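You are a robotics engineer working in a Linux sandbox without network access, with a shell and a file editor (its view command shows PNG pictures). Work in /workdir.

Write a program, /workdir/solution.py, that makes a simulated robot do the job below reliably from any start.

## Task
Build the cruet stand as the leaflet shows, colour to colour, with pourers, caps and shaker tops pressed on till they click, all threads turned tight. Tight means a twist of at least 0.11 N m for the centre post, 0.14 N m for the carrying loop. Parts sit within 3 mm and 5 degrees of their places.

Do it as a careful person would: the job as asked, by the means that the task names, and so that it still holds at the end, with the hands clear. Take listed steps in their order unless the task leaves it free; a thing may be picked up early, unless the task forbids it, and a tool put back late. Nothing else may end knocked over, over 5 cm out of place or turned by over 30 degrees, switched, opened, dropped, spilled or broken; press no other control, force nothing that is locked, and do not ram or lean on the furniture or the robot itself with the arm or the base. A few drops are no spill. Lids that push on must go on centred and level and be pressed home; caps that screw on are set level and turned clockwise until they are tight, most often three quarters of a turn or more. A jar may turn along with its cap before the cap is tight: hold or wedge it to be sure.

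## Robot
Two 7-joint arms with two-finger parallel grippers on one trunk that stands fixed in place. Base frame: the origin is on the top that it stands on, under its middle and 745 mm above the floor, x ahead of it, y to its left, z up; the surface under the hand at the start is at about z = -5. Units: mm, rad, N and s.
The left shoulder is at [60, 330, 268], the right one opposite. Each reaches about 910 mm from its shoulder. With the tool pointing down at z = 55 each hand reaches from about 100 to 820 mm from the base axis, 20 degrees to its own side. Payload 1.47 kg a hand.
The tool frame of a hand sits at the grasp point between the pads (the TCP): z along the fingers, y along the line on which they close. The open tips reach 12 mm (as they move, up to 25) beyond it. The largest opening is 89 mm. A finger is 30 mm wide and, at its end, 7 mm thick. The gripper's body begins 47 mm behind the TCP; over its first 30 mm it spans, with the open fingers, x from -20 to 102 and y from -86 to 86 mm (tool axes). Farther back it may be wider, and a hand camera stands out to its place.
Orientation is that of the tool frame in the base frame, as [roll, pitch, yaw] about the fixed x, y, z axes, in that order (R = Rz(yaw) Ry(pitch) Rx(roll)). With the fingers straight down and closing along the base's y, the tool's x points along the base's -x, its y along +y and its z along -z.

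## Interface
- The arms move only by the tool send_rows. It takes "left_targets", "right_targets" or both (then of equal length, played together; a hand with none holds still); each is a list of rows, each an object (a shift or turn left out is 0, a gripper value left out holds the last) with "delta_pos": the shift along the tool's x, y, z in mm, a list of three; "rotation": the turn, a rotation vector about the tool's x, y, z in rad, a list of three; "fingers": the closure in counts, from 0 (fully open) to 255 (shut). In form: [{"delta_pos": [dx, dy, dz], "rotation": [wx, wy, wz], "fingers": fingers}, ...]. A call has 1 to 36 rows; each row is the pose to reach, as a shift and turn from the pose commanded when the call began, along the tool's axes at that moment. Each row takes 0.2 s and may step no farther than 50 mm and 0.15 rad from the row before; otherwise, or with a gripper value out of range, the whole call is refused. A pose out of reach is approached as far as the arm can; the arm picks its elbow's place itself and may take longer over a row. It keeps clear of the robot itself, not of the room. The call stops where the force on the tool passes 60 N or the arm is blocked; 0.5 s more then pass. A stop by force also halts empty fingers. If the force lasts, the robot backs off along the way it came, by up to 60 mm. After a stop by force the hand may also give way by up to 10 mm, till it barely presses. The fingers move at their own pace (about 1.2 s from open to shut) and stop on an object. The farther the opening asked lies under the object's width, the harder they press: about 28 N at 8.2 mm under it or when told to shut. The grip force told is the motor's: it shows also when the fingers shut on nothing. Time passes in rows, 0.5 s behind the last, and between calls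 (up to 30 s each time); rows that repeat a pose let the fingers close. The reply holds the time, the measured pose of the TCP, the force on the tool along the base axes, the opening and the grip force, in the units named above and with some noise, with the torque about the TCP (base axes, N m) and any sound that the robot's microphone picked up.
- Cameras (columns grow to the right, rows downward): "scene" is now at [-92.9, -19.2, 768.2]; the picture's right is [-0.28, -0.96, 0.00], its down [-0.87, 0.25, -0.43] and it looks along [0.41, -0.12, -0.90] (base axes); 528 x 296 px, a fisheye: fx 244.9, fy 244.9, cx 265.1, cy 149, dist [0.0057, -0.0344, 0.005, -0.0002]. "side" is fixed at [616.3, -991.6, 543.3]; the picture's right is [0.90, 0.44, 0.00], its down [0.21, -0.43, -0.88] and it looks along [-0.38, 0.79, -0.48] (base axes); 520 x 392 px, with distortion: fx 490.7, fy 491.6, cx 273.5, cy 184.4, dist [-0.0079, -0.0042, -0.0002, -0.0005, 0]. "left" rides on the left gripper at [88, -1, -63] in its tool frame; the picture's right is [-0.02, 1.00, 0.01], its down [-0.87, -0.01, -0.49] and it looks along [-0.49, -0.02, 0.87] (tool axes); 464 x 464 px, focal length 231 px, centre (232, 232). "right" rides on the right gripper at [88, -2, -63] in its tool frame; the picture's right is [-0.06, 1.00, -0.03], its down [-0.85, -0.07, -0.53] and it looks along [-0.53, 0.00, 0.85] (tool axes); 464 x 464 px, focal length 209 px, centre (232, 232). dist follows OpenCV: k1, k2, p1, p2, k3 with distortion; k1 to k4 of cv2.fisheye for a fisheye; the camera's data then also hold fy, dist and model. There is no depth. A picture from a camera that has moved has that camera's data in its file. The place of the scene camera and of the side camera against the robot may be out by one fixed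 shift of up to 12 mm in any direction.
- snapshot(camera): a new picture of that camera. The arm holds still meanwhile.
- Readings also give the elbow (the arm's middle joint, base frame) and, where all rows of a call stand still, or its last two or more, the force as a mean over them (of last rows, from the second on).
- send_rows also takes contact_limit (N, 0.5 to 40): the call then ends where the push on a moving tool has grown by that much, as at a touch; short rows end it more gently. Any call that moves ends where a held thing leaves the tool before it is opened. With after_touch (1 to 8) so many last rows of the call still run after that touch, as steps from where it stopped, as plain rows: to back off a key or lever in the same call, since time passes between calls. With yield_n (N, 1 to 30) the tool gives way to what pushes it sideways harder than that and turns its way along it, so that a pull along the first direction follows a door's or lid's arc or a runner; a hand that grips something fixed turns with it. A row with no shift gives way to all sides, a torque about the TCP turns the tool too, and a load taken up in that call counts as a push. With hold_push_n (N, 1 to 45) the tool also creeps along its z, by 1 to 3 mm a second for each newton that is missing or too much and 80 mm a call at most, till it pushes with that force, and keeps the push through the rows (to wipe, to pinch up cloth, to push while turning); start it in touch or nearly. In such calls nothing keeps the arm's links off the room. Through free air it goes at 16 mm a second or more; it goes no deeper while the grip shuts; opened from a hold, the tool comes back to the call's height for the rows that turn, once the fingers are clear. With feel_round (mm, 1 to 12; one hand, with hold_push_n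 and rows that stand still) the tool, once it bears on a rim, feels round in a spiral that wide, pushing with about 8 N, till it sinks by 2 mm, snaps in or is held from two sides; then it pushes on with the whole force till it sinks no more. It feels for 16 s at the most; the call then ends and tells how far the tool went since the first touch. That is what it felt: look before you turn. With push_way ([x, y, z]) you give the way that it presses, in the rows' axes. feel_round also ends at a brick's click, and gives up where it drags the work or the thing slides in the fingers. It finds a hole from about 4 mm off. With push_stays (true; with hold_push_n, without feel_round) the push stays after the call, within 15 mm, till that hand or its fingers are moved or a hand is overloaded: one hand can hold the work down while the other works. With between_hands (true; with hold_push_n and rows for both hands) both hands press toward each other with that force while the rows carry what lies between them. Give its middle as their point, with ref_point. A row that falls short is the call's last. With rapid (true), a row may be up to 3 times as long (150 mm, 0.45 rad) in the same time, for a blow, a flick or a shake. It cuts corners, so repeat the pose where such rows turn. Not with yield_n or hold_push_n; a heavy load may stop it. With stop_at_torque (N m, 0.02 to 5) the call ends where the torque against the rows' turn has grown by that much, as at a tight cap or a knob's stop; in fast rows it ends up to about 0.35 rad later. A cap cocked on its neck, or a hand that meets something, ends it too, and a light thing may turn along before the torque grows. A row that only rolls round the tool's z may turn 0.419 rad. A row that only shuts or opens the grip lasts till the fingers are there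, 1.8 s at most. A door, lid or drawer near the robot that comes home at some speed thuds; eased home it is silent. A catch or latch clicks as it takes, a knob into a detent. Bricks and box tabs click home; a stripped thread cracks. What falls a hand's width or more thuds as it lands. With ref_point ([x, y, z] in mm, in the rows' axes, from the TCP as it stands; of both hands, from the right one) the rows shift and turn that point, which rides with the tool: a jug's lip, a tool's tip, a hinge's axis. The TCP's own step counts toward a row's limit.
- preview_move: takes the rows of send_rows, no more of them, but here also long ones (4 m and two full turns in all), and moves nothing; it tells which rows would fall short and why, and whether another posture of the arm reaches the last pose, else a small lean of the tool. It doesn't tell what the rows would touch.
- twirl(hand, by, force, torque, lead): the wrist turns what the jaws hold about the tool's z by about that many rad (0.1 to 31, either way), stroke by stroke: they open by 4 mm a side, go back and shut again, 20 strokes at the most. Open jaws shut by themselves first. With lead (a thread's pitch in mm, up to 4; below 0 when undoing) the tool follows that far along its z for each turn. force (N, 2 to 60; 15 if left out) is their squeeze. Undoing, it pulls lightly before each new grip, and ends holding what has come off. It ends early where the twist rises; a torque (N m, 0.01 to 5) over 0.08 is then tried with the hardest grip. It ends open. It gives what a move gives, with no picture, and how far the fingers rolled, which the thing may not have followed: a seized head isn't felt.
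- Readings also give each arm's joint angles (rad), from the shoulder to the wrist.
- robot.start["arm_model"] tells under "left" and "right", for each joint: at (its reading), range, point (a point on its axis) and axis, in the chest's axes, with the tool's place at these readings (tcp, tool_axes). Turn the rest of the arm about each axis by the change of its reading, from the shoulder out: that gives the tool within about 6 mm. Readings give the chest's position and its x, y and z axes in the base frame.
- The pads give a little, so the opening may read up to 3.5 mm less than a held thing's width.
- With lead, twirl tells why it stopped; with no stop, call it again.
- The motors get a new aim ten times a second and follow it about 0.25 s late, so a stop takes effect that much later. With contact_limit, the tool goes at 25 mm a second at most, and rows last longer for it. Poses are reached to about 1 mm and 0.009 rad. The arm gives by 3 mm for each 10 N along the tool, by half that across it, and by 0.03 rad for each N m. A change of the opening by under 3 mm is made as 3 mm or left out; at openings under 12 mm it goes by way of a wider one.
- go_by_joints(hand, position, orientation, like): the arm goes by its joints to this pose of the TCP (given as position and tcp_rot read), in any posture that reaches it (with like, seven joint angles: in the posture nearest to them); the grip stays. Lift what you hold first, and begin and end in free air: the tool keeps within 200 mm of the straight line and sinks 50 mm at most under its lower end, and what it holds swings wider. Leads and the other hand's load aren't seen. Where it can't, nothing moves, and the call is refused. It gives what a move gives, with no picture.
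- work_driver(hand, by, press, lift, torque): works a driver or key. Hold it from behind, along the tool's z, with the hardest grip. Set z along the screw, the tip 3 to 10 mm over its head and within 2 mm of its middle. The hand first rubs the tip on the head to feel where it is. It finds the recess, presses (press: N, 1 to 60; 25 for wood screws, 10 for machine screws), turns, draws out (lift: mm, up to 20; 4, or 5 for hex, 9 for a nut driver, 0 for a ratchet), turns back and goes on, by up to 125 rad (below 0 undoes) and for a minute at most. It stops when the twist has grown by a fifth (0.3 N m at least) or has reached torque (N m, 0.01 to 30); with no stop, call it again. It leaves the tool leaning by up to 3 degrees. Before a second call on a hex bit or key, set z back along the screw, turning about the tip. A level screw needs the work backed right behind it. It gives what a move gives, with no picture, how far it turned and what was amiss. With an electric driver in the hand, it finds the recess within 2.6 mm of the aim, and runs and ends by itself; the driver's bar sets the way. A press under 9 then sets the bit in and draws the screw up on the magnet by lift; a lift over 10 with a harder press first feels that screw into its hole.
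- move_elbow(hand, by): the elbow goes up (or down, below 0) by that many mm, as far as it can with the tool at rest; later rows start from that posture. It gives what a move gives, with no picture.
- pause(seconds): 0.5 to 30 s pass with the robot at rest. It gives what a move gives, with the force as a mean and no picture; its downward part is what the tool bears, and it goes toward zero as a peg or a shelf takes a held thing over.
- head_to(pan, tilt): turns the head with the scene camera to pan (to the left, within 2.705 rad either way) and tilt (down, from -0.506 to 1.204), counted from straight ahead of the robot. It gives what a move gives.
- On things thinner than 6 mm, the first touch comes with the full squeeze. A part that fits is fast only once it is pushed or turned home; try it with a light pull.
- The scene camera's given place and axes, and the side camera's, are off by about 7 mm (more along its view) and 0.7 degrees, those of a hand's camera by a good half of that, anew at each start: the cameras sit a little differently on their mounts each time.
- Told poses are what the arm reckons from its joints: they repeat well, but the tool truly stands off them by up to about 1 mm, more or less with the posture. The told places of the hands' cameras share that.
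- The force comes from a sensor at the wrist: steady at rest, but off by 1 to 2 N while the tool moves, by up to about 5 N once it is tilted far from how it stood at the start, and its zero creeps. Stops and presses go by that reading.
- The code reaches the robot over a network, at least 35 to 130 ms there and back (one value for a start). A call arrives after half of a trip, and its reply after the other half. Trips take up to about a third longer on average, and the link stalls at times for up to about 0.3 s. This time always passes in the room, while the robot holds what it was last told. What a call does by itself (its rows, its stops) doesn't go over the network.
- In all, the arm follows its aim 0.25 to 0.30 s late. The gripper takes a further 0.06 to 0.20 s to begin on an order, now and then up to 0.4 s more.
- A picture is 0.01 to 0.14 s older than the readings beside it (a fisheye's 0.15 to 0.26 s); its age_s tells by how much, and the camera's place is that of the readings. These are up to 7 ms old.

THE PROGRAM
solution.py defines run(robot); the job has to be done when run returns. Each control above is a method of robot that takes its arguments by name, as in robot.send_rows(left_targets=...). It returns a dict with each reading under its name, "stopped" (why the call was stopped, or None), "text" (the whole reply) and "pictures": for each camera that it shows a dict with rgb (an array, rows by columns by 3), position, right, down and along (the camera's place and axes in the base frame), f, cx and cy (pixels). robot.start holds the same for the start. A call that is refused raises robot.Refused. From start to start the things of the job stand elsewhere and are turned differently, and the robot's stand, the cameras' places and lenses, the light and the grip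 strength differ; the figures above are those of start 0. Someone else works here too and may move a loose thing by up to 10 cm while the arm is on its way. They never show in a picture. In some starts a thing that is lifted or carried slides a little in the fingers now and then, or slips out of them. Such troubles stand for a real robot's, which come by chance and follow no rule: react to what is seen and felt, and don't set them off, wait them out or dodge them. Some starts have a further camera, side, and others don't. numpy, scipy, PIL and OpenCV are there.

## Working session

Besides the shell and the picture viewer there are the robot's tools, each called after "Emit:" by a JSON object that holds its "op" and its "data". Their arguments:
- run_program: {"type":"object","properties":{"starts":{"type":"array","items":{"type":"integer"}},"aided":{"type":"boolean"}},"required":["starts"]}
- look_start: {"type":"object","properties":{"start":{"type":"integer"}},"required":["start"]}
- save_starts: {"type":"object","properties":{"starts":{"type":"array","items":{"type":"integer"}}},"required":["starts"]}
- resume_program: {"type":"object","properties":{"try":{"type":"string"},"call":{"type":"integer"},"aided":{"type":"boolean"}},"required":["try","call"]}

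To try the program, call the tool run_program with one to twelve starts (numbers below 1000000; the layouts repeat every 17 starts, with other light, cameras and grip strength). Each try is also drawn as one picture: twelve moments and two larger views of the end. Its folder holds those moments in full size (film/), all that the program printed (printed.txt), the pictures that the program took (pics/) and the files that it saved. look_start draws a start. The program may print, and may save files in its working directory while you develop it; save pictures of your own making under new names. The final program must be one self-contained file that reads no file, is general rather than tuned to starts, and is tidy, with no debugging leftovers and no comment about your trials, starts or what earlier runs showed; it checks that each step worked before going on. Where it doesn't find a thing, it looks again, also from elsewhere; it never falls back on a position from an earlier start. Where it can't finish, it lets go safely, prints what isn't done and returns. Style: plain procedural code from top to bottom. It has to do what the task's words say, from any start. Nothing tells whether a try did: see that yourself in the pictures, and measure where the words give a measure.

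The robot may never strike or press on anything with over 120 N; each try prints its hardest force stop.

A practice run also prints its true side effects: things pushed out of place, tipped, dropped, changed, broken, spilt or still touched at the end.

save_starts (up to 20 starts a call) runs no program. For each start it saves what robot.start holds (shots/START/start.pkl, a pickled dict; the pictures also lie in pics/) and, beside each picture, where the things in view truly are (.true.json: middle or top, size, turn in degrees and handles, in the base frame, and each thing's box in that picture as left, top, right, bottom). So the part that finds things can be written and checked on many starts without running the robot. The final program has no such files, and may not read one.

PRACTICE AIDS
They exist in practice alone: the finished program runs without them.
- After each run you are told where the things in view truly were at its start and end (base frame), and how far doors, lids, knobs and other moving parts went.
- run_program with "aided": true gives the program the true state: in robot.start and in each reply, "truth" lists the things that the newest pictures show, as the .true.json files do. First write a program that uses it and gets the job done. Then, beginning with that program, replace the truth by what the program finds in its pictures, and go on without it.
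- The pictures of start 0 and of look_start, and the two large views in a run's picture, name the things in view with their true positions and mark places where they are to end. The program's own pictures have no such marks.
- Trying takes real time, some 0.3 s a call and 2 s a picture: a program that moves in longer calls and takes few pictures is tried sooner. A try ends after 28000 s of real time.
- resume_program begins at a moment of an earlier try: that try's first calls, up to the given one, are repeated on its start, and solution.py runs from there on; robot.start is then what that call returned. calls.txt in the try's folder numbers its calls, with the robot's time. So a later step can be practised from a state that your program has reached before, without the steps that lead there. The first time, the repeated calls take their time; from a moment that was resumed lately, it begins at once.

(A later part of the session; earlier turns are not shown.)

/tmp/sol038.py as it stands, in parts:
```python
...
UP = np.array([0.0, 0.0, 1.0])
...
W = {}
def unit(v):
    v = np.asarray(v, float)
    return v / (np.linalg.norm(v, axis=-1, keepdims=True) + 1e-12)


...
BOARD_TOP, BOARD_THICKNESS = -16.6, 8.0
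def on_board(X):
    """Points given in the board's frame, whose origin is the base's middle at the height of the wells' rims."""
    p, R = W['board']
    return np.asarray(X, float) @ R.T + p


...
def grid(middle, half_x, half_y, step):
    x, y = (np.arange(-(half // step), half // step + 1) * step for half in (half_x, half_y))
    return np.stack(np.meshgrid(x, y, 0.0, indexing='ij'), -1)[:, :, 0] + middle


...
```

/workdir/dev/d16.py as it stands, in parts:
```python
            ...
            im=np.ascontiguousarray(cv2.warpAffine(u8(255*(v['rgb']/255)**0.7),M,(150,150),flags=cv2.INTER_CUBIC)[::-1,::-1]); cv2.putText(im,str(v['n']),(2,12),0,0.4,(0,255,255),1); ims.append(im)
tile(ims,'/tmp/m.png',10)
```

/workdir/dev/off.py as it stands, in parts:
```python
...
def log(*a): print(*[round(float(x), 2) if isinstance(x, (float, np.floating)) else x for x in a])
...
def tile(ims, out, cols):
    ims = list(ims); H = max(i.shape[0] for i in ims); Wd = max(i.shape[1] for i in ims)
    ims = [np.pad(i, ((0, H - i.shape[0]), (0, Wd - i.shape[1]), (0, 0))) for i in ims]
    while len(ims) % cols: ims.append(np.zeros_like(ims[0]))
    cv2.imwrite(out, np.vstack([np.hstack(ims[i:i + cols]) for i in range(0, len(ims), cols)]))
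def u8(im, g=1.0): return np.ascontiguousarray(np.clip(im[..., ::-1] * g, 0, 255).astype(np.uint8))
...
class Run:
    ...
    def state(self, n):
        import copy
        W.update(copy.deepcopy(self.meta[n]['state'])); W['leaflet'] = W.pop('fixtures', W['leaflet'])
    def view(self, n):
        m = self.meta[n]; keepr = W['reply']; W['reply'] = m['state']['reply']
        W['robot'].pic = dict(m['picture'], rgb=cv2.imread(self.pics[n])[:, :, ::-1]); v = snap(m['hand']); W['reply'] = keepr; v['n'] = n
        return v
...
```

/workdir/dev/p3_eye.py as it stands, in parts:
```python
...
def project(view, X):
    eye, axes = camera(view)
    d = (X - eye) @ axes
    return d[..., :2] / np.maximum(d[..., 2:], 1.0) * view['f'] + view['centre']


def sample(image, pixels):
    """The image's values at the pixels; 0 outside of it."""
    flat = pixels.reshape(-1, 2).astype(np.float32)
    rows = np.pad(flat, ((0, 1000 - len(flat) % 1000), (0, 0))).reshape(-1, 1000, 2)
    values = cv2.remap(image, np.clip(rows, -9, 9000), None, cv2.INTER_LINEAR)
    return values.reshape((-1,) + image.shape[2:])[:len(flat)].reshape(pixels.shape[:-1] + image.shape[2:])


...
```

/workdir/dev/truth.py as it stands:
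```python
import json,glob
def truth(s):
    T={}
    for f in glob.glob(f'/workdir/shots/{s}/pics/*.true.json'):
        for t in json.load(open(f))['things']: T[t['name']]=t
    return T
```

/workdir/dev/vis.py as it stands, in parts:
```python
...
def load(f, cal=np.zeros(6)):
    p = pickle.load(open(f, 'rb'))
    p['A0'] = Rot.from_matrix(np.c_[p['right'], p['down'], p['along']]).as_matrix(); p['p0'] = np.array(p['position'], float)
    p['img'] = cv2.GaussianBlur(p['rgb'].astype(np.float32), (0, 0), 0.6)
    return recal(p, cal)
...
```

```bash
cd /workdir
grep -n "^\S* \S*    \. " runs/053_start225/log.txt | head -20 | cut -c1-230; ls shots; python - <<'EOF'
import pickle,glob,numpy as np
np.set_printoptions(suppress=True,precision=2,linewidth=200)
for f in sorted(glob.glob('/workdir/shots/*/start.pkl'),key=lambda f:int(f.split('/')[-2])):
    s=pickle.load(open(f,'rb'));print(f.split('/')[-2],np.array(s['left_position']),np.array(s['left_joint angles']),np.array(s['right_position']),np.array(s['right_joint angles']))
EOF
```

```text
2:[1.7 1]    . right [ 339.3 -330.2  450.4] e [-0.36 -0.36  0.4 ] F [-0.6  0.1  0. ] T [-0.01 -0.07  0.  ] w 88.8 0.0
4:[6.5 4]    . right [ 339.6 -329.4  449.9] e [-0.05  0.53 -0.1 ] F [ 0.3  0.2 -0.2] T [-0.02  0.04  0.  ] w 88.8 0.1
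8:[8.6 6]    . right [ 303.2 -468.4  449.7] e [ 0.58  0.65 -0.3 ] F [ 0.  -0.1 -0.1] T [0.01 0.   0.  ] w 88.8 0.0
55:[25.9 30]    . left [357.6 293.1 407.2] e [-0.5  0.1  0.4] F [ 0.5  0.  -0.3] T [ 0.    0.08 -0.01] w 88.8 0.1
69:[30.4 37]    . left [357.7 293.2 456.7] e [ 0.22  0.17 -0.28] F [ 0.2 -0.1 -0.1] T [0.03 0.03 0.  ] w 88.8 0.0
70:[31.8 38]    . left [435.  332.1 337.5] e [ 0.1  -0.04 -0.08] F [-0.3 -0.1 -0.4] T [ 0.03 -0.03  0.  ] w 88.8 0.1
71:[33.5 40]    . left [447.   69.1 179.7] e [-0.4  -0.43 -0.3 ] F [ 0.4  0.1 -0.2] T [-0.01  0.06 -0.01] w 88.8 0.0
72:[36.3 41]    . left [ 369.5 -223.3  333.8] e [-0.33 -0.27  0.09] F [ 0.9 -1.1  0.2] T [ 0.16  0.1  -0.04] w 88.8 0.1
74:[39.5 44]    . left [340.2 330.1 450.1] e [ 0.5 -0.   0.1] F [-0.3 -0.3 -0.3] T [ 0.06 -0.05  0.  ] w 88.8 0.1
75:[42.0 45]    . right [ 510.1 -562.1  204.6] e [ 0.25 -0.75  1.24] F [-0.3  0.   0.7] T [ 0.03 -0.06  0.01] w 88.8 0.0
77:[43.6 47]    . right [ 259.1 -630.3  203.7] e [-1.02 -0.23  0.34] F [-0.7  0.   0.2] T [ 0.02 -0.07  0.02] w 88.8 0.1
79:[46.1 49]    . right [ 223.7 -359.2  275.6] e [-0.44  0.3  -0.26] F [-0.8 -0.2  0.2] T [ 0.05 -0.1   0.01] w 88.8 0.0
81:[48.6 51]    . right [ 302.2 -468.4  449.9] e [-0.41  0.63 -0.1 ] F [-0.1  0.3 -0.2] T [-0.05 -0.01 -0.01] w 88.8 0.0
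82:[51.9 53]    . left [222.4  70.4 204. ] e [ 0.5  -0.58  0.64] F [ 0.2  0.6 -0.4] T [-0.07  0.08  0.04] w 88.8 0.0
84:[53.8 55]    . left [266.1 320.1 203.3] e [ 0.49 -0.26 -0.07] F [ 0.   0.7 -0.6] T [-0.09  0.05  0.05] w 88.8 0.0
86:[56.3 57]    . left [471.8 347.  203.2] e [-0.9  -0.03 -0.17] F [ 0.3 -0.2 -0.2] T [ 0.03  0.05 -0.01] w 88.8 0.1
88:[57.8 58]    . left [499.4 107.3 204. ] e [-0.41 -1.57  0.64] F [ 0.4  0.2 -0.5] T [-0.04  0.09  0.  ] w 88.8 0.1
117:[89.9 194]    . left [440.3 -25.4 260.6] e [0.24 0.55 0.6 ] F [ 0.4 -0.4 -0.3] T [ 0.06  0.06 -0.01] w 88.8 0.0
118:[91.1 195]    . left [ 340.6 -142.4   88.4] e [ 0.34  0.66 -0.06] F [ 0.1 -0.5  0.3] T [0.08 0.02 0.  ] w 88.8 0.1
120:[94.2 198]    . left [ 303.3 -150.    92.4] e [ 0.61  0.67 -0.41] F [-0.2  0.5 -0.2] T [-0.06  0.01  0.03] w 88.8 0.0
0
1
10
11
12
13
14
15
16
17
18
19
2
20
21
22
23
24
25
26
27
28
29
30
31
32
33
34
37
4
5
51
6
7
8
9
0 [500.2 397.7 273.3] [-1.05 -0.16  0.84  2.02  0.13  1.23  2.88] [ 375.8 -110.7  342.6] [ 0.93 -0.33 -0.27  2.03 -0.09  1.43 -2.45]
1 [266.6 411.5 289.6] [-0.94 -1.    0.35  2.56  0.29  1.56  2.39] [388.8  49.  283.5] [ 0.75  0.08  0.11  1.79 -0.01  1.27 -2.28]
2 [294.6 454.  312.7] [-1.01 -0.81  0.35  2.41  0.25  1.51  2.36] [462.2  24.7 291.7] [ 0.58  0.2   0.16  1.61 -0.03  1.33 -2.4 ]
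4 [396.9 239.1 341.6] [ 0.53 -0.45 -0.2   2.14 -0.09  1.44 -2.79] [460.4 -47.8 344.3] [ 0.48  0.04  0.14  1.66 -0.01  1.44 -2.52]
5 [409.7 489.8 280.3] [-1.   -0.36  0.5   2.21  0.18  1.26  2.56] [388.8  45.6 299. ] [ 0.78  0.07  0.08  1.76 -0.01  1.32 -2.29]
6 [458.7  59.7 270.9] [ 0.43  0.02  0.16  1.9  -0.    1.23 -2.54] [ 365.9 -283.8  338.3] [ 1.11 -0.78 -0.63  2.22 -0.42  1.59 -2.52]
7 [445.5 392.9 261. ] [-1.09 -0.43  0.81  2.23  0.33  1.24  2.69] [389.5 -40.  303.3] [ 0.6  -0.14  0.11  1.97  0.02  1.31 -2.43]
8 [460.3  46.6 343.7] [ 0.45  0.04  0.17  1.66 -0.01  1.44 -2.52] [ 147.5 -721.   277.4] [-1.32 -0.26 -0.02  2.17 -0.01  1.23  1.8 ]
9 [486.4 106.2 280.7] [ 0.39  0.01  0.09  1.87 -0.    1.26 -2.66] [ 388.4 -252.   299.6] [ 1.09 -0.65 -0.65  2.28 -0.38  1.42 -2.53]
10 [372.7 119.1 333. ] [ 0.76 -0.35 -0.13  2.08 -0.05  1.4  -2.5 ] [ 398.2 -234.3  313.8] [ 1.12 -0.58 -0.64  2.2  -0.34  1.43 -2.54]
11 [477.1 421.9 291.4] [-1.21 -0.29  0.88  2.04  0.23  1.29  2.73] [544.3 -19.7 262.8] [ 0.1   0.4   0.59  1.49 -0.22  1.32 -2.43]
12 [384.8 257.3 334.6] [ 0.53 -0.52 -0.24  2.2  -0.12  1.44 -2.8 ] [381.2 -90.2 294.3] [ 0.81 -0.27 -0.15  2.12 -0.04  1.28 -2.46]
13 [362.  453.5 346.1] [-0.79 -0.54  0.29  2.18  0.15  1.49  2.59] [462.4   7.6 268.6] [ 0.47  0.17  0.25  1.72 -0.04  1.25 -2.41]
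14 [366.4 283.1 334. ] [ 0.78 -0.66 -0.44  2.25 -0.26  1.5  -2.7 ] [456.2 -78.  247.6] [ 0.47 -0.01  0.1   2.    0.    1.16 -2.58]
15 [437.  151.2 286.9] [ 0.83 -0.22 -0.35  2.09 -0.08  1.26 -2.63] [ 407.5 -219.   316. ] [ 1.13 -0.51 -0.65  2.16 -0.3   1.41 -2.54]
16 [338.1 197.8 347.1] [ 0.68 -0.59 -0.17  2.22 -0.09  1.5  -2.6 ] [457.8 -66.6 261.5] [ 0.46  0.01  0.13  1.94  0.    1.2  -2.56]
17 [368.9 279.6 338.5] [ 0.49 -0.58 -0.24  2.24 -0.13  1.48 -2.84] [ 449.5 -111.3  257.9] [ 0.48 -0.09  0.03  2.06  0.    1.18 -2.63]
18 [366.  501.6 355.1] [-0.89 -0.45  0.29  2.09  0.12  1.49  2.5 ] [455.8  79.7 250.8] [ 0.74  0.33  0.07  1.55 -0.02  1.26 -2.32]
19 [374.9 519.9 336.8] [-1.07 -0.42  0.42  2.1   0.17  1.43  2.44] [388.6  48.5 340.1] [ 0.76  0.08  0.1   1.63 -0.01  1.44 -2.28]
20 [456.7 190.6 302.7] [ 1.32 -0.32 -0.85  2.03 -0.25  1.33 -2.59] [ 414.5 -205.8  292.3] [ 1.14 -0.46 -0.66  2.2  -0.29  1.33 -2.54]
21 [393.4 243.2 310.4] [ 0.8  -0.51 -0.43  2.24 -0.21  1.38 -2.68] [384.8 -71.8 348.9] [ 0.67 -0.21 -0.    1.92  0.    1.44 -2.47]
22 [382.1 514.2 326.1] [-1.03 -0.41  0.41  2.12  0.16  1.4   2.47] [460.7  41.8 243.8] [ 0.62  0.25  0.15  1.68 -0.04  1.21 -2.37]
23 [389.3  43.1 307.5] [ 0.64 -0.14  0.07  1.97  0.01  1.32 -2.43] [ 437.8 -474.6  340.9] [-1.05 -0.31  0.58  1.98  0.17  1.43  2.62]
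24 [395.1 436.9 314.2] [-0.93 -0.5   0.49  2.2   0.23  1.4   2.61] [462.7  12.9 305. ] [ 0.53  0.17  0.2   1.61 -0.04  1.36 -2.41]
25 [533.3  65.6 263.6] [ 0.05  0.26  0.53  1.66 -0.13  1.27 -2.54] [ 147.2 -720.6  295.5] [-1.32 -0.27 -0.03  2.12 -0.01  1.29  1.8 ]
26 [384.7  73.2 301.2] [ 0.75 -0.22 -0.07  2.06 -0.02  1.3  -2.46] [ 506.8 -355.3  277. ] [ 1.55 -0.67 -1.26  1.97 -0.64  1.44 -2.68]
27 [429.  173.7 302.7] [ 0.53 -0.27 -0.11  2.1  -0.03  1.31 -2.71] [ 342.9 -190.   341.1] [ 1.06 -0.62 -0.42  2.21 -0.24  1.51 -2.42]
28 [418.7 356.4 253.1] [-0.85 -0.51  0.66  2.34  0.32  1.23  2.78] [388.2 -51.  336.7] [ 0.73 -0.16 -0.02  1.91 -0.    1.4  -2.44]
29 [397.6 290.5 294.6] [ 0.47 -0.5  -0.28  2.3  -0.14  1.33 -2.89] [461.6 -27.1 282.4] [ 0.54  0.09  0.11  1.78 -0.01  1.27 -2.49]
30 [ 68.2 730.8 346.6] [-1.5  -0.26 -0.04  1.97 -0.01  1.43  1.6 ] [461.   43.3 257.9] [ 0.7   0.25  0.06  1.64 -0.02  1.25 -2.38]
31 [521.4 363.7 254.3] [ 1.5  -0.42 -1.39  1.99 -0.43  1.26 -2.88] [ 450.5 -107.7  274.9] [ 0.54 -0.09 -0.02  2.01 -0.    1.23 -2.62]
32 [452.3  98.6 258.7] [ 0.52 -0.07  0.01  2.03  0.    1.18 -2.61] [ 406.7 -220.5  321.2] [ 1.13 -0.52 -0.64  2.15 -0.3   1.43 -2.54]
33 [412.5 209.5 263. ] [ 0.81 -0.39 -0.42  2.29 -0.17  1.22 -2.67] [383.5 -79.4 335.6] [ 0.78 -0.24 -0.1   1.98 -0.02  1.4  -2.46]
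34 [400.  232.3 278.2] [ 1.   -0.52 -0.59  2.29 -0.29  1.31 -2.59] [ 448.2 -115.6  240.5] [ 0.58 -0.09 -0.07  2.11 -0.01  1.13 -2.63]
37 [350.3 175.  343.1] [ 0.89 -0.53 -0.29  2.18 -0.15  1.48 -2.49] [ 421.8 -190.   304. ] [ 1.15 -0.4  -0.65  2.13 -0.25  1.35 -2.55]
51 [433.4 349.4 259.9] [-0.95 -0.49  0.76  2.28  0.35  1.26  2.78] [453.6 -88.2 268.5] [ 0.46 -0.05  0.09  1.98  0.01  1.21 -2.6 ]
```

View /workdir/runs/053_start225/film.png

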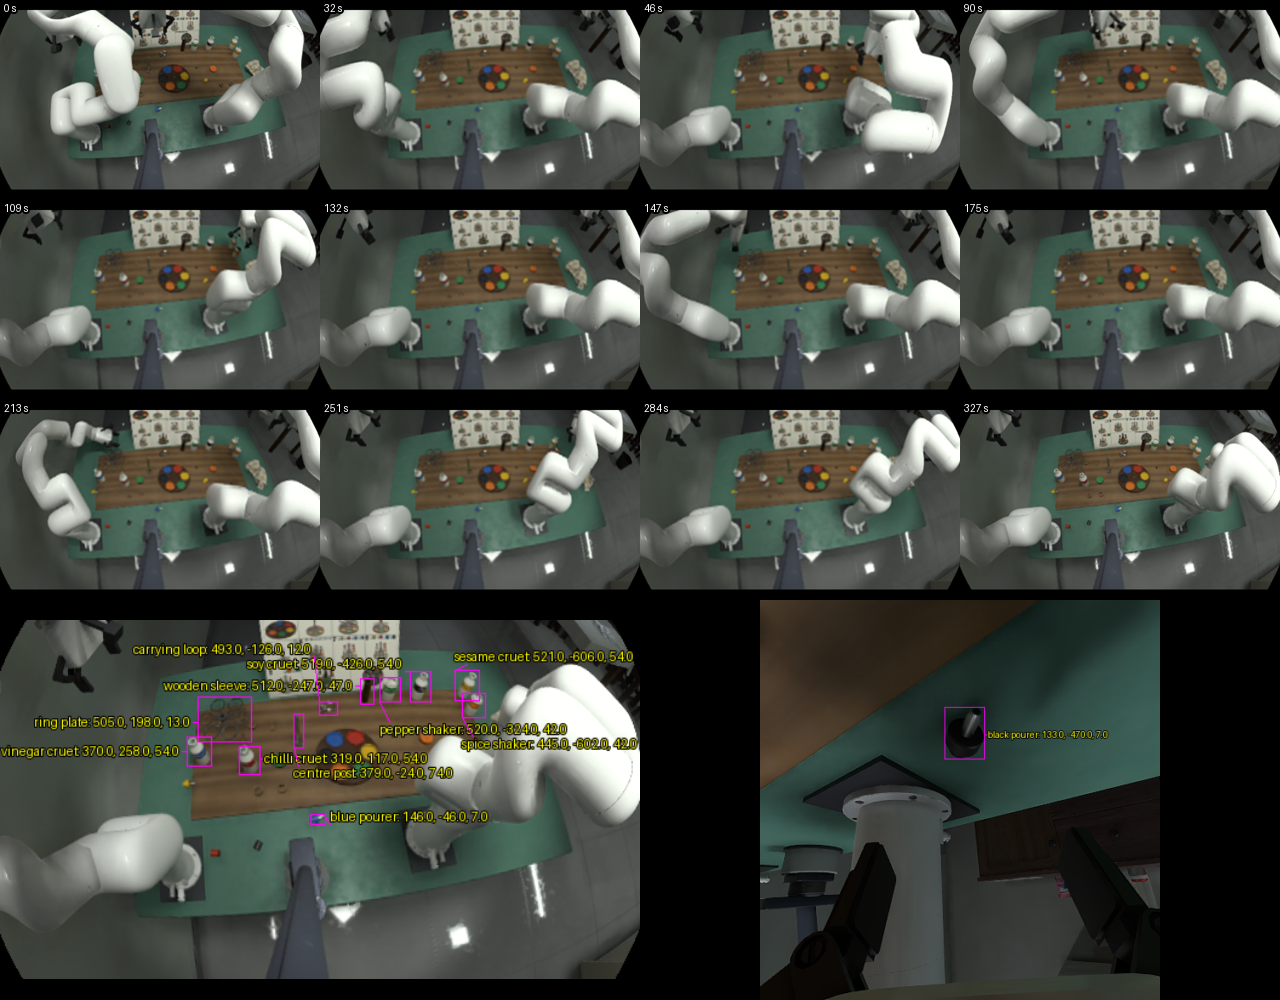

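Emit:
{"op": "save_starts", "data": {"starts": [225,300,301,302,303,304,305,306,307,308,309,310,311,312,313,314,315,316,317,318]}}

```text
shots/225: start.pkl, pics/000_scene.true.json, pics/000_right.true.json, pics/000_left.true.json, pics/000_side.true.json
shots/300: start.pkl, pics/000_scene.true.json, pics/000_right.true.json, pics/000_left.true.json, pics/000_side.true.json
shots/301: start.pkl, pics/000_scene.true.json, pics/000_right.true.json, pics/000_left.true.json, pics/000_side.true.json
shots/302: start.pkl, pics/000_scene.true.json, pics/000_right.true.json, pics/000_left.true.json, pics/000_side.true.json
shots/303: start.pkl, pics/000_scene.true.json, pics/000_right.true.json, pics/000_left.true.json, pics/000_side.true.json
shots/304: start.pkl, pics/000_scene.true.json, pics/000_right.true.json, pics/000_left.true.json, pics/000_side.true.json
shots/305: start.pkl, pics/000_scene.true.json, pics/000_right.true.json, pics/000_left.true.json, pics/000_side.true.json
shots/306: start.pkl, pics/000_scene.true.json, pics/000_right.true.json, pics/000_left.true.json, pics/000_side.true.json
shots/307: start.pkl, pics/000_scene.true.json, pics/000_right.true.json, pics/000_left.true.json, pics/000_side.true.json
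shots/308: start.pkl, pics/000_scene.true.json, pics/000_right.true.json, pics/000_left.true.json, pics/000_side.true.json
shots/309: start.pkl, pics/000_scene.true.json, pics/000_right.true.json, pics/000_left.true.json, pics/000_side.true.json
shots/310: start.pkl, pics/000_scene.true.json, pics/000_right.true.json, pics/000_left.true.json, pics/000_side.true.json
shots/311: start.pkl, pics/000_scene.true.json, pics/000_right.true.json, pics/000_left.true.json, pics/000_side.true.json
shots/312: start.pkl, pics/000_scene.true.json, pics/000_right.true.json, pics/000_left.true.json, pics/000_side.true.json
shots/313: start.pkl, pics/000_scene.true.json, pics/000_right.true.json, pics/000_left.true.json, pics/000_side.true.json
shots/314: start.pkl, pics/000_scene.true.json, pics/000_right.true.json, pics/000_left.true.json, pics/000_side.true.json
shots/315: start.pkl, pics/000_scene.true.json, pics/000_right.true.json, pics/000_left.true.json, pics/000_side.true.json
shots/316: start.pkl, pics/000_scene.true.json, pics/000_right.true.json, pics/000_left.true.json, pics/000_side.true.json
shots/317: start.pkl, pics/000_scene.true.json, pics/000_right.true.json, pics/000_left.true.json, pics/000_side.true.json
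shots/318: start.pkl, pics/000_scene.true.json, pics/000_right.true.json, pics/000_left.true.json, pics/000_side.true.json
```

```bash
cd /workdir; sed -n '/probe black pourer/,$p' runs/053_start225/log.txt | grep "    \. \|snap" | cut -c1-170 | awk '{print}' | head -90
```

```text
[222.2 332]    . left [338.8 330.  449.9] e [-0.81 -0.17 -0.1 ] F [-0.1  0.1  0. ] T [0. 0. 0.] w 88.8 0.0
[224.4 334]    . right [ 317.8 -713.3   59. ] e [-0.69  0.4  -0.99] F [-1.9  0.1 -2.1] T [ 0.13 -0.12 -0.09] w 88.8 0.0
[224.4 335]    snap 49 right
[226.2 340]    . right [ 317.7 -735.6   64.1] e [0.12 0.36 0.15] F [-2.2 -1.1  0.3] T [ 0.14 -0.24 -0.08] w 88.8 0.0
[226.2 341]    snap 50 right
[228.0 345]    . right [ 324.6 -747.2   63.8] e [ 0.14  0.67 -0.15] F [-1.2 -0.7  1.9] T [ 0.22 -0.23  0.07] w 88.8 0.1
[228.0 346]    snap 51 right
[233.6 362]    . right [ 347.2 -726.   158.6] e [-0.28  0.64 -0.21] F [-0.2 -0.2  0.2] T [ 0.03 -0.03 -0.01] w 88.8 0.1
[233.6 362]    snap 52 right
[237.1 364]    . right [ 322.3 -751.7  158.6] e [ 0.28  0.4  -0.21] F [ 0.   0.3 -0.6] T [-0.03 -0.02 -0.02] w 88.8 0.2
[237.1 365]    snap 53 right
[239.8 367]    . right [ 288.1 -709.9  152.2] e [0.36 0.89 0.31] F [0.6 0.1 0.1] T [-0.03  0.06 -0.06] w 88.8 0.0
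[239.8 367]    snap 54 right
[243.9 372]    . right [ 326.5 -745.6   67.3] e [ 0.21 -0.1   0.12] F [-1.4  0.  -1.3] T [ 0.11 -0.08 -0.06] w 88.8 0.1
[243.9 373]    snap 55 right
[245.7 378]    . right [ 324.7 -767.5   71.6] e [-0.68  0.26  0.46] F [-1.8 -0.9  0.5] T [ 0.12 -0.21 -0.06] w 88.8 0.0
[245.7 378]    snap 56 right
[247.3 382]    . right [ 328.1 -774.2   71. ] e [ 0.87  0.44 -0.14] F [-1.9 -0.7  0.9] T [ 0.13 -0.26  0.05] w 88.8 0.0
[247.3 383]    snap 57 right
[250.7 392]    . right [ 424.3 -679.9  180.1] e [0.12 0.44 0.1 ] F [-1.  -0.4  0.2] T [ 0.07 -0.13 -0.01] w 88.8 0.1
[251.8 393]    . right [ 457.4 -633.4  124.8] e [ 0.75  0.42 -0.03] F [-0.8 -0.5 -0.5] T [ 0.08 -0.07 -0.01] w 88.8 0.0
[251.8 394]    snap 58 right
[254.0 395]    . right [ 433.8 -639.2  125.2] e [-0.28  0.67  0.37] F [-0.3  0.  -1. ] T [ 0.03 -0.06 -0.02] w 88.8 0.0
[254.0 396]    snap 59 right
[260.0 403]    . right [ 194.3 -774.3  139.3] e [1.   0.32 0.5 ] F [ 0.1  0.2 -1.5] T [ 0.01 -0.1  -0.04] w 88.8 0.0
[260.0 403]    snap 60 right
[262.7 405]    . right [ 302.1 -803.8  138.8] e [-0.54  0.12 -0.  ] F [-1.6 -0.5 -1.6] T [ 0.18 -0.1  -0.09] w 88.8 0.1
[262.7 406]    snap 61 right
[264.8 407]    . right [ 331.6 -694.1  138.9] e [-0.34  0.47  0.1 ] F [-1.4 -0.5  0.7] T [ 0.11 -0.2   0.03] w 88.8 0.1
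[264.8 408]    snap 62 right
[267.4 409]    . right [ 263.  -654.8  139. ] e [ 0.38 -0.25  0.2 ] F [ 0.  -0.5  1.3] T [ 0.16 -0.02 -0.03] w 88.8 0.1
[267.4 410]    snap 63 right
[271.5 412]    . right [ 170.6 -681.8  120. ] e [ 0.26 -0.48 -0.08] F [0.6 0.2 0.2] T [-0.06  0.04 -0.11] w 88.8 0.0
[271.5 413]    snap 64 right
[275.2 418]    . right [ 321.6 -694.1   61.9] e [-0.71 -0.22  0.17] F [-0.7 -0.1 -0.8] T [ 0.06 -0.05 -0.01] w 88.8 0.0
[275.2 419]    snap 65 right
[277.0 424]    . right [ 303.2 -725.7   61.6] e [-0.8  -0.1  -0.13] F [-0.9 -0.3  0.3] T [ 0.05 -0.11 -0.01] w 88.8 0.0
[277.0 425]    snap 66 right
[278.6 429]    . right [ 327.7 -747.5   68.6] e [-0.07  0.35  0.62] F [-0.4 -0.5  1.3] T [ 0.16 -0.11 -0.01] w 88.8 0.1
[278.6 430]    snap 67 right
[283.6 443]    . right [ 311.8 -778.9  180. ] e [-0.41  0.12  0.  ] F [ 0.1 -0.1 -0.2] T [ 0.    0.02 -0.01] w 88.8 0.0
[286.4 446]    . right [ 294.2 -809.4   71.8] e [-0.13  0.52 -0.14] F [-0.2  0.  -1.9] T [ 0.05 -0.22 -0.04] w 88.8 0.1
[286.4 447]    snap 68 right
[288.1 449]    . right [ 282.8 -790.8   68.1] e [0.38 0.29 0.12] F [-0.8 -0.3 -2.2] T [ 0.21 -0.09 -0.05] w 88.8 0.1
[288.1 450]    snap 69 right
[289.9 454]    . right [ 261.  -803.9   67.7] e [ 0.84  0.04 -0.28] F [-1.4 -0.9 -0.7] T [ 0.16 -0.12 -0.09] w 88.8 0.0
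[289.9 455]    snap 70 right
[293.1 463]    . right [ 316.  -691.8   71.7] e [1.09 1.12 0.56] F [-2.4 -1.1 -0.3] T [ 0.15 -0.18 -0.16] w 88.8 0.0
[293.1 464]    snap 71 right
[295.0 469]    . right [ 296.  -717.8   60.9] e [ 0.9   0.31 -0.03] F [-0.6 -0.8  0.8] T [ 0.12 -0.1  -0.02] w 88.8 0.1
[295.0 470]    snap 72 right
[297.0 475]    . right [ 326.9 -725.3   66.8] e [ 0.08  0.2  -0.38] F [-0.3 -0.7  1.6] T [ 0.21 -0.06 -0.02] w 88.8 0.0
[297.0 475]    snap 73 right
[302.4 483]    . right [ 401.  -379.6  205.9] e [ 0.44  0.33 -0.07] F [ 0.4 -0.2 -0.5] T [ 0.    0.   -0.02] w 88.8 0.1
[302.4 483]    snap 74 right
[304.0 484]    . right [ 425.7 -579.6  206.6] e [0.75 0.1  0.63] F [0.4 0.3 0.3] T [-0.07  0.04 -0.06] w 88.8 0.0
[304.0 485]    snap 75 right
[306.6 487]    . right [ 227.9 -572.4  206.3] e [-0.17  0.34  0.32] F [-0.1 -0.4  0.9] T [ 0.09 -0.04 -0.01] w 88.8 0.0
[306.6 487]    snap 76 right
[309.1 489]    . right [ 225.1 -245.1  173.1] e [0.03 0.64 0.23] F [-0.5 -0.7  1.7] T [ 0.23 -0.15 -0.01] w 88.8 0.0
[309.1 489]    snap 77 right
[311.0 491]    . right [ 302.3 -469.4  450.8] e [-0.31 -0.37  0.8 ] F [ 0.   0.1 -0.4] T [-0.03 -0.01  0.  ] w 88.8 0.0
[313.5 492]    . left [222.5  14.7 206.1] e [1.05 0.29 0.13] F [-1.   0.4 -0.4] T [-0.03 -0.09 -0.01] w 88.8 0.1
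[313.5 493]    snap 78 left
[315.1 494]    . left [265.3 325.6 206.6] e [-0.26  0.81  0.63] F [-0.1  0.3 -0.7] T [-0.04  0.04  0.05] w 88.8 0.1
[315.1 494]    snap 79 left
[316.8 495]    . left [473.5 351.8 205.6] e [ 0.86  0.76 -0.37] F [-0.2  0.1 -0.9] T [-0.03 -0.02  0.03] w 88.8 0.1
[316.8 496]    snap 80 left
[319.0 497]    . left [499.9 114.1 206.1] e [0.51 1.21 0.13] F [ 0.  -0.1 -0.5] T [0.03 0.05 0.02] w 88.8 0.1
[319.0 498]    snap 81 left
[322.7 501]    . left [340.5 329.6 449.8] e [ 0.89 -0.57 -0.2 ] F [ 0.1 -0.4 -0.3] T [0.06 0.04 0.  ] w 88.8 0.1
[325.5 503]    . right [ 131.3 -475.3   94.5] e [ 0.43  0.43 -0.66] F [-1.  -0.2 -1.6] T [ 0.15 -0.12 -0.06] w 88.8 0.1
[325.5 504]    snap 82 right
[327.1 505]    . right [ 139.3 -470.9   94.9] e [ 0.16  0.06 -0.26] F [-1.7 -0.8 -0.2] T [ 0.11 -0.18 -0.08] w 88.8 0.1
[327.1 505]    snap 83 right
```

```bash
cd /workdir/dev && cat > k1.py <<'EOF'
exec(open('off.py').read())
r=Run('053_start225'); 
ims=[]
for n in (2,3,4,22,23,33,41,49,50,51,52,53,54,60,61,62,63,64,75,76):
    r.state(n); v=r.view(n)
    X=grid([250,-720,0],150,150,1.0)[::-1,::-1]
    im=u8(sample(v['rgb'],project(v,X)),1.3); cv2.putText(im,str(n),(5,20),0,0.7,(0,0,255),2); ims.append(im)
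tile(ims,'/tmp/m.png',5)
print(W['cloths'])
EOF
python k1.py
```

```text
[{'middle': array([ 262.62, -734.6 ,    6.64]), 'half': array([48. , 28. , 16.5]), 'radius': 0.0, 'axes': array([[ 1.  ,  0.02,  0.  ],
       [-0.02,  1.  , -0.  ],
       [-0.  ,  0.  ,  1.  ]])}]
```

View /tmp/m.png

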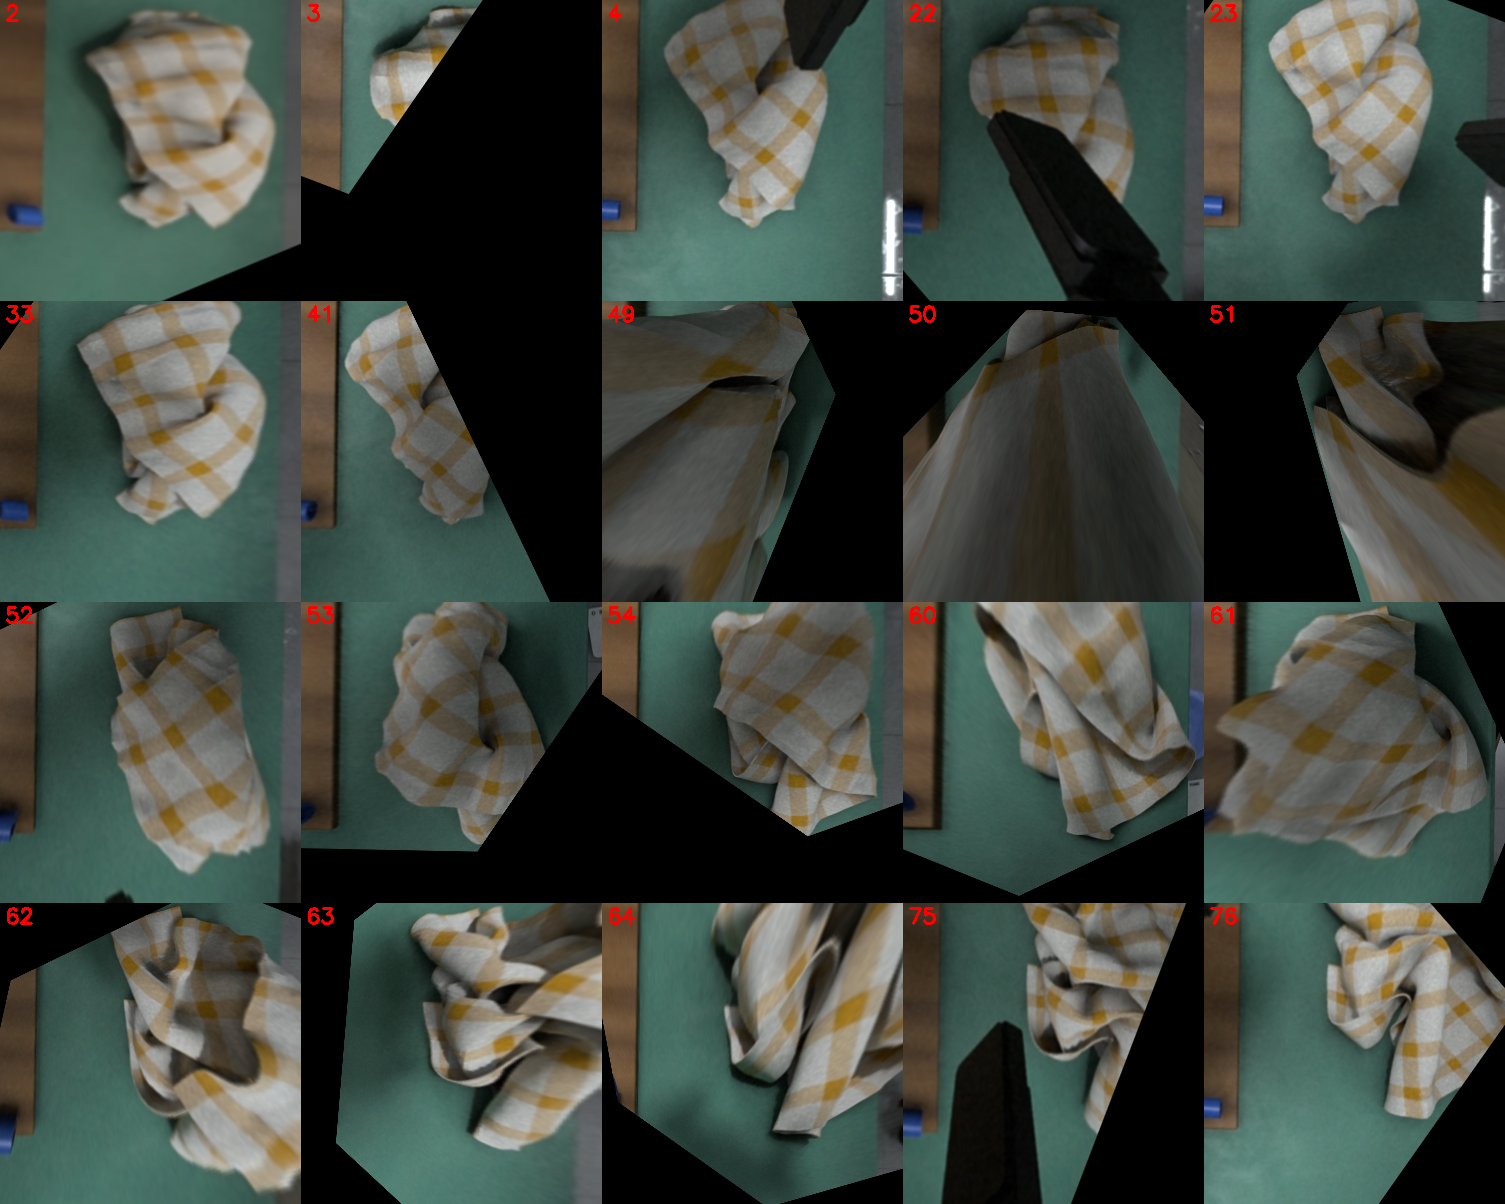

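```bash
cd /workdir/dev && cat > k2.py <<'EOF'
exec(open('off.py').read())
ims=[]
for run in ('053_start220','053_start203','053_start254'):
    r=Run(run); N=len(r.meta)-1; r.state(N)
    c=on_board([-20,-560,0]); vs=[]
    for n in range(3,N+1):
        m=r.meta[n]['picture']; d=c-np.array(m['position'])
        if 200<np.linalg.norm(d)<450 and unit(d)@m['along']>0.72: vs.append(r.view(n))
    print(run,[v['n'] for v in vs])
    G=grid([-20,-560,0],150,130,1.0)[::-1,::-1]; hs=np.arange(0,100,2.0); S=[]
    for h in hs:
        X=on_board(G+(BOARD_TOP-8+h)*UP); F=[];Wt=[]
        for v in vs:
            px=project(v,X); rgb=sample(v['rgb'],px); F.append(np.log(rgb+8)); Wt.append(sample(v['clear'],px))
        F=np.array([f-cv2.GaussianBlur(f,(0,0),8) for f in F]);Wt=np.array([cv2.erode(w,np.ones((25,25))) for w in Wt])[...,None]
        mu=(F*Wt).sum(0)/(Wt.sum(0)+1e-3); var=((F-mu)**2*Wt).sum(0).sum(-1)/(Wt.sum(0)[...,0]+1e-3)
        S.append(cv2.GaussianBlur(var,(0,0),4)/(cv2.GaussianBlur((mu**2).sum(-1),(0,0),4)+1e-3))
    H=hs[np.argmin(S,0)]
    X=on_board(G+(BOARD_TOP-8+H)[...,None]*UP)
    im=np.median([sample(v['rgb'],project(v,X)) for v in vs],0)
    ims+=[cv2.resize(u8(im,1.3),None,fx=1.5,fy=1.5),cv2.resize(cv2.applyColorMap(np.uint8(H*2.55),cv2.COLORMAP_JET),None,fx=1.5,fy=1.5)]
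    print(H[30:280:15,30:240:15].astype(int))
tile(ims[::2]+ims[1::2],'/tmp/m.png',3)
EOF
python k2.py
```

```text
053_start220 [14, 15, 31, 32, 33, 37, 38, 47, 48, 57, 58]
[[ 2 12 30 28 14 84 14 10 80 98 30 30 24 34]
 [ 4 22 56 92 36 96  8 52 52 54 64 56 46 34]
 [ 4 96 44 40 10 52 46 58 52 48 46 56 46 36]
 [ 4 32 36 40 50 56 56 60 58 48 96 96 92 80]
 [ 4 30 38 52 58 66 70 70 94 88 96 62 54 36]
 [ 4 38 48 56 60 72 74 70 98 44 40 72 98 90]
 [ 6 44 46 54 58 74 72 56 58 54 54 50 98 98]
 [ 6 50 38 36 46 76 72 68 68 64 62 56 94 98]
 [ 6 28 40 30 30 48 72 72 68 62 60 58 98 94]
 [ 6 22 10 30 28 50 74 70 68 64 60 58 98 88]
 [ 4 22 16 10 38 54 60 64 66 62 60 74 98 80]
 [ 2 12 18 28 82 44 56 58 62 56 42 64 98 94]
 [ 2  0 16 22 98 44 44 56 58 50 54 76 64 88]
 [ 2  0 32 12 62 16 24 46 52 32 50 66 50 96]
 [ 4  4  6 10  4  2 10 22 42 30 42 60 52 98]
 [ 2  0  6 48  0  6  8  6 38 42 88 58 36 98]
 [ 4 14 12 74  0  6  8 24 94 46 34 66 64 96]]
053_start203 [15, 40, 47, 51, 52]
[[98 98 98 98 98 98 98 98 98 72 62 26 24 40]
 [36  0 98  0 98 32 92 92 54 28 50  0  0 18]
 [ 0 92 84 82 48 50 72 70 86 46 18 98 98 98]
 [ 0 22 44 42 52 56 52 34 58 52 92 94 98 90]
 [ 0 28 36 52 60 90 70 70 60 96 92 92 98 82]
 [ 0 40 44 54 60 70 76 38 96 86 90 94 90 92]
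 [ 8 30 42 52 66 70 72 96 28 80 80 98 80 42]
 [ 0 16 38 32 48 76 96 92 72 66 86 98 58 44]
 [14 20 40 32 38 72 98 98 68 98 58 94 58 42]
 [12  6  4  8 50 56 74 70 96 94 60 80 84 44]
 [ 6 36 18 12 50 56 60 98 98 92 98 70 98 98]
 [28 58  4 60 44 50 56 58 62 98 98 88 98 92]
 [24 64  0 82 12 10 44 56 58 98 92 98 98 86]
 [72 58 36 10  2 16 26 52 32 52 84 70 98 88]
 [54 54 42 16  4  0 22 22 16 98 80 68 20 34]
 [44 94  0 80  2  8 12 86 98 94 80 22 12  2]
 [92  6  8 78 22 26 92 54 54 46 18  8  2 10]]
053_start254 [15, 32, 33, 34, 41, 42, 43, 45]
[[98 94 78 88 90 92 84 40 92  0 56 42 32 16]
 [96 98 98 90  8 10 98 48 96 32 58  0  0 20]
 [94 98 94 86 46 10 26 98 86 32 28 76 12 26]
 [98 98 62 56 52 86 64 56 58 20 88 48 22 28]
 [90 98 40 56 58 64 66 52 96  6  6 96 58 28]
 [ 0 12 52 78 80  2 62 96 50 10 10 86 96 28]
 [28 84 44 48 60 38 56 56 56 42 10  6 32 86]
 [ 4  4 42 62 70 46 28 72 90  8 60  0 26 36]
 [ 2 94 26 78 38 18 26 62 64 62 12 12 70 64]
 [ 2 60 30 98 52 90  0 66 36 76 64 72 84  6]
 [ 2 14 46 98 20 96 86 66 68 30 48 98 92  6]
 [ 0 98 68 70 44  8 20 94 62 46 64 66  8 14]
 [42 98 82 92 82  0 58 32 60 82 48 78 92 16]
 [ 2 16 18  0 90 24 94 48  4 88  0 48 16 10]
 [ 0 10 40  8  4 36 78 12 54 16  2 74 22  6]
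 [ 4  2 32 34 32 30 64 10 82 92 98 44 28  2]
 [22 24 66 34 32 70 10 44 70 32  0 44  6 20]]
```

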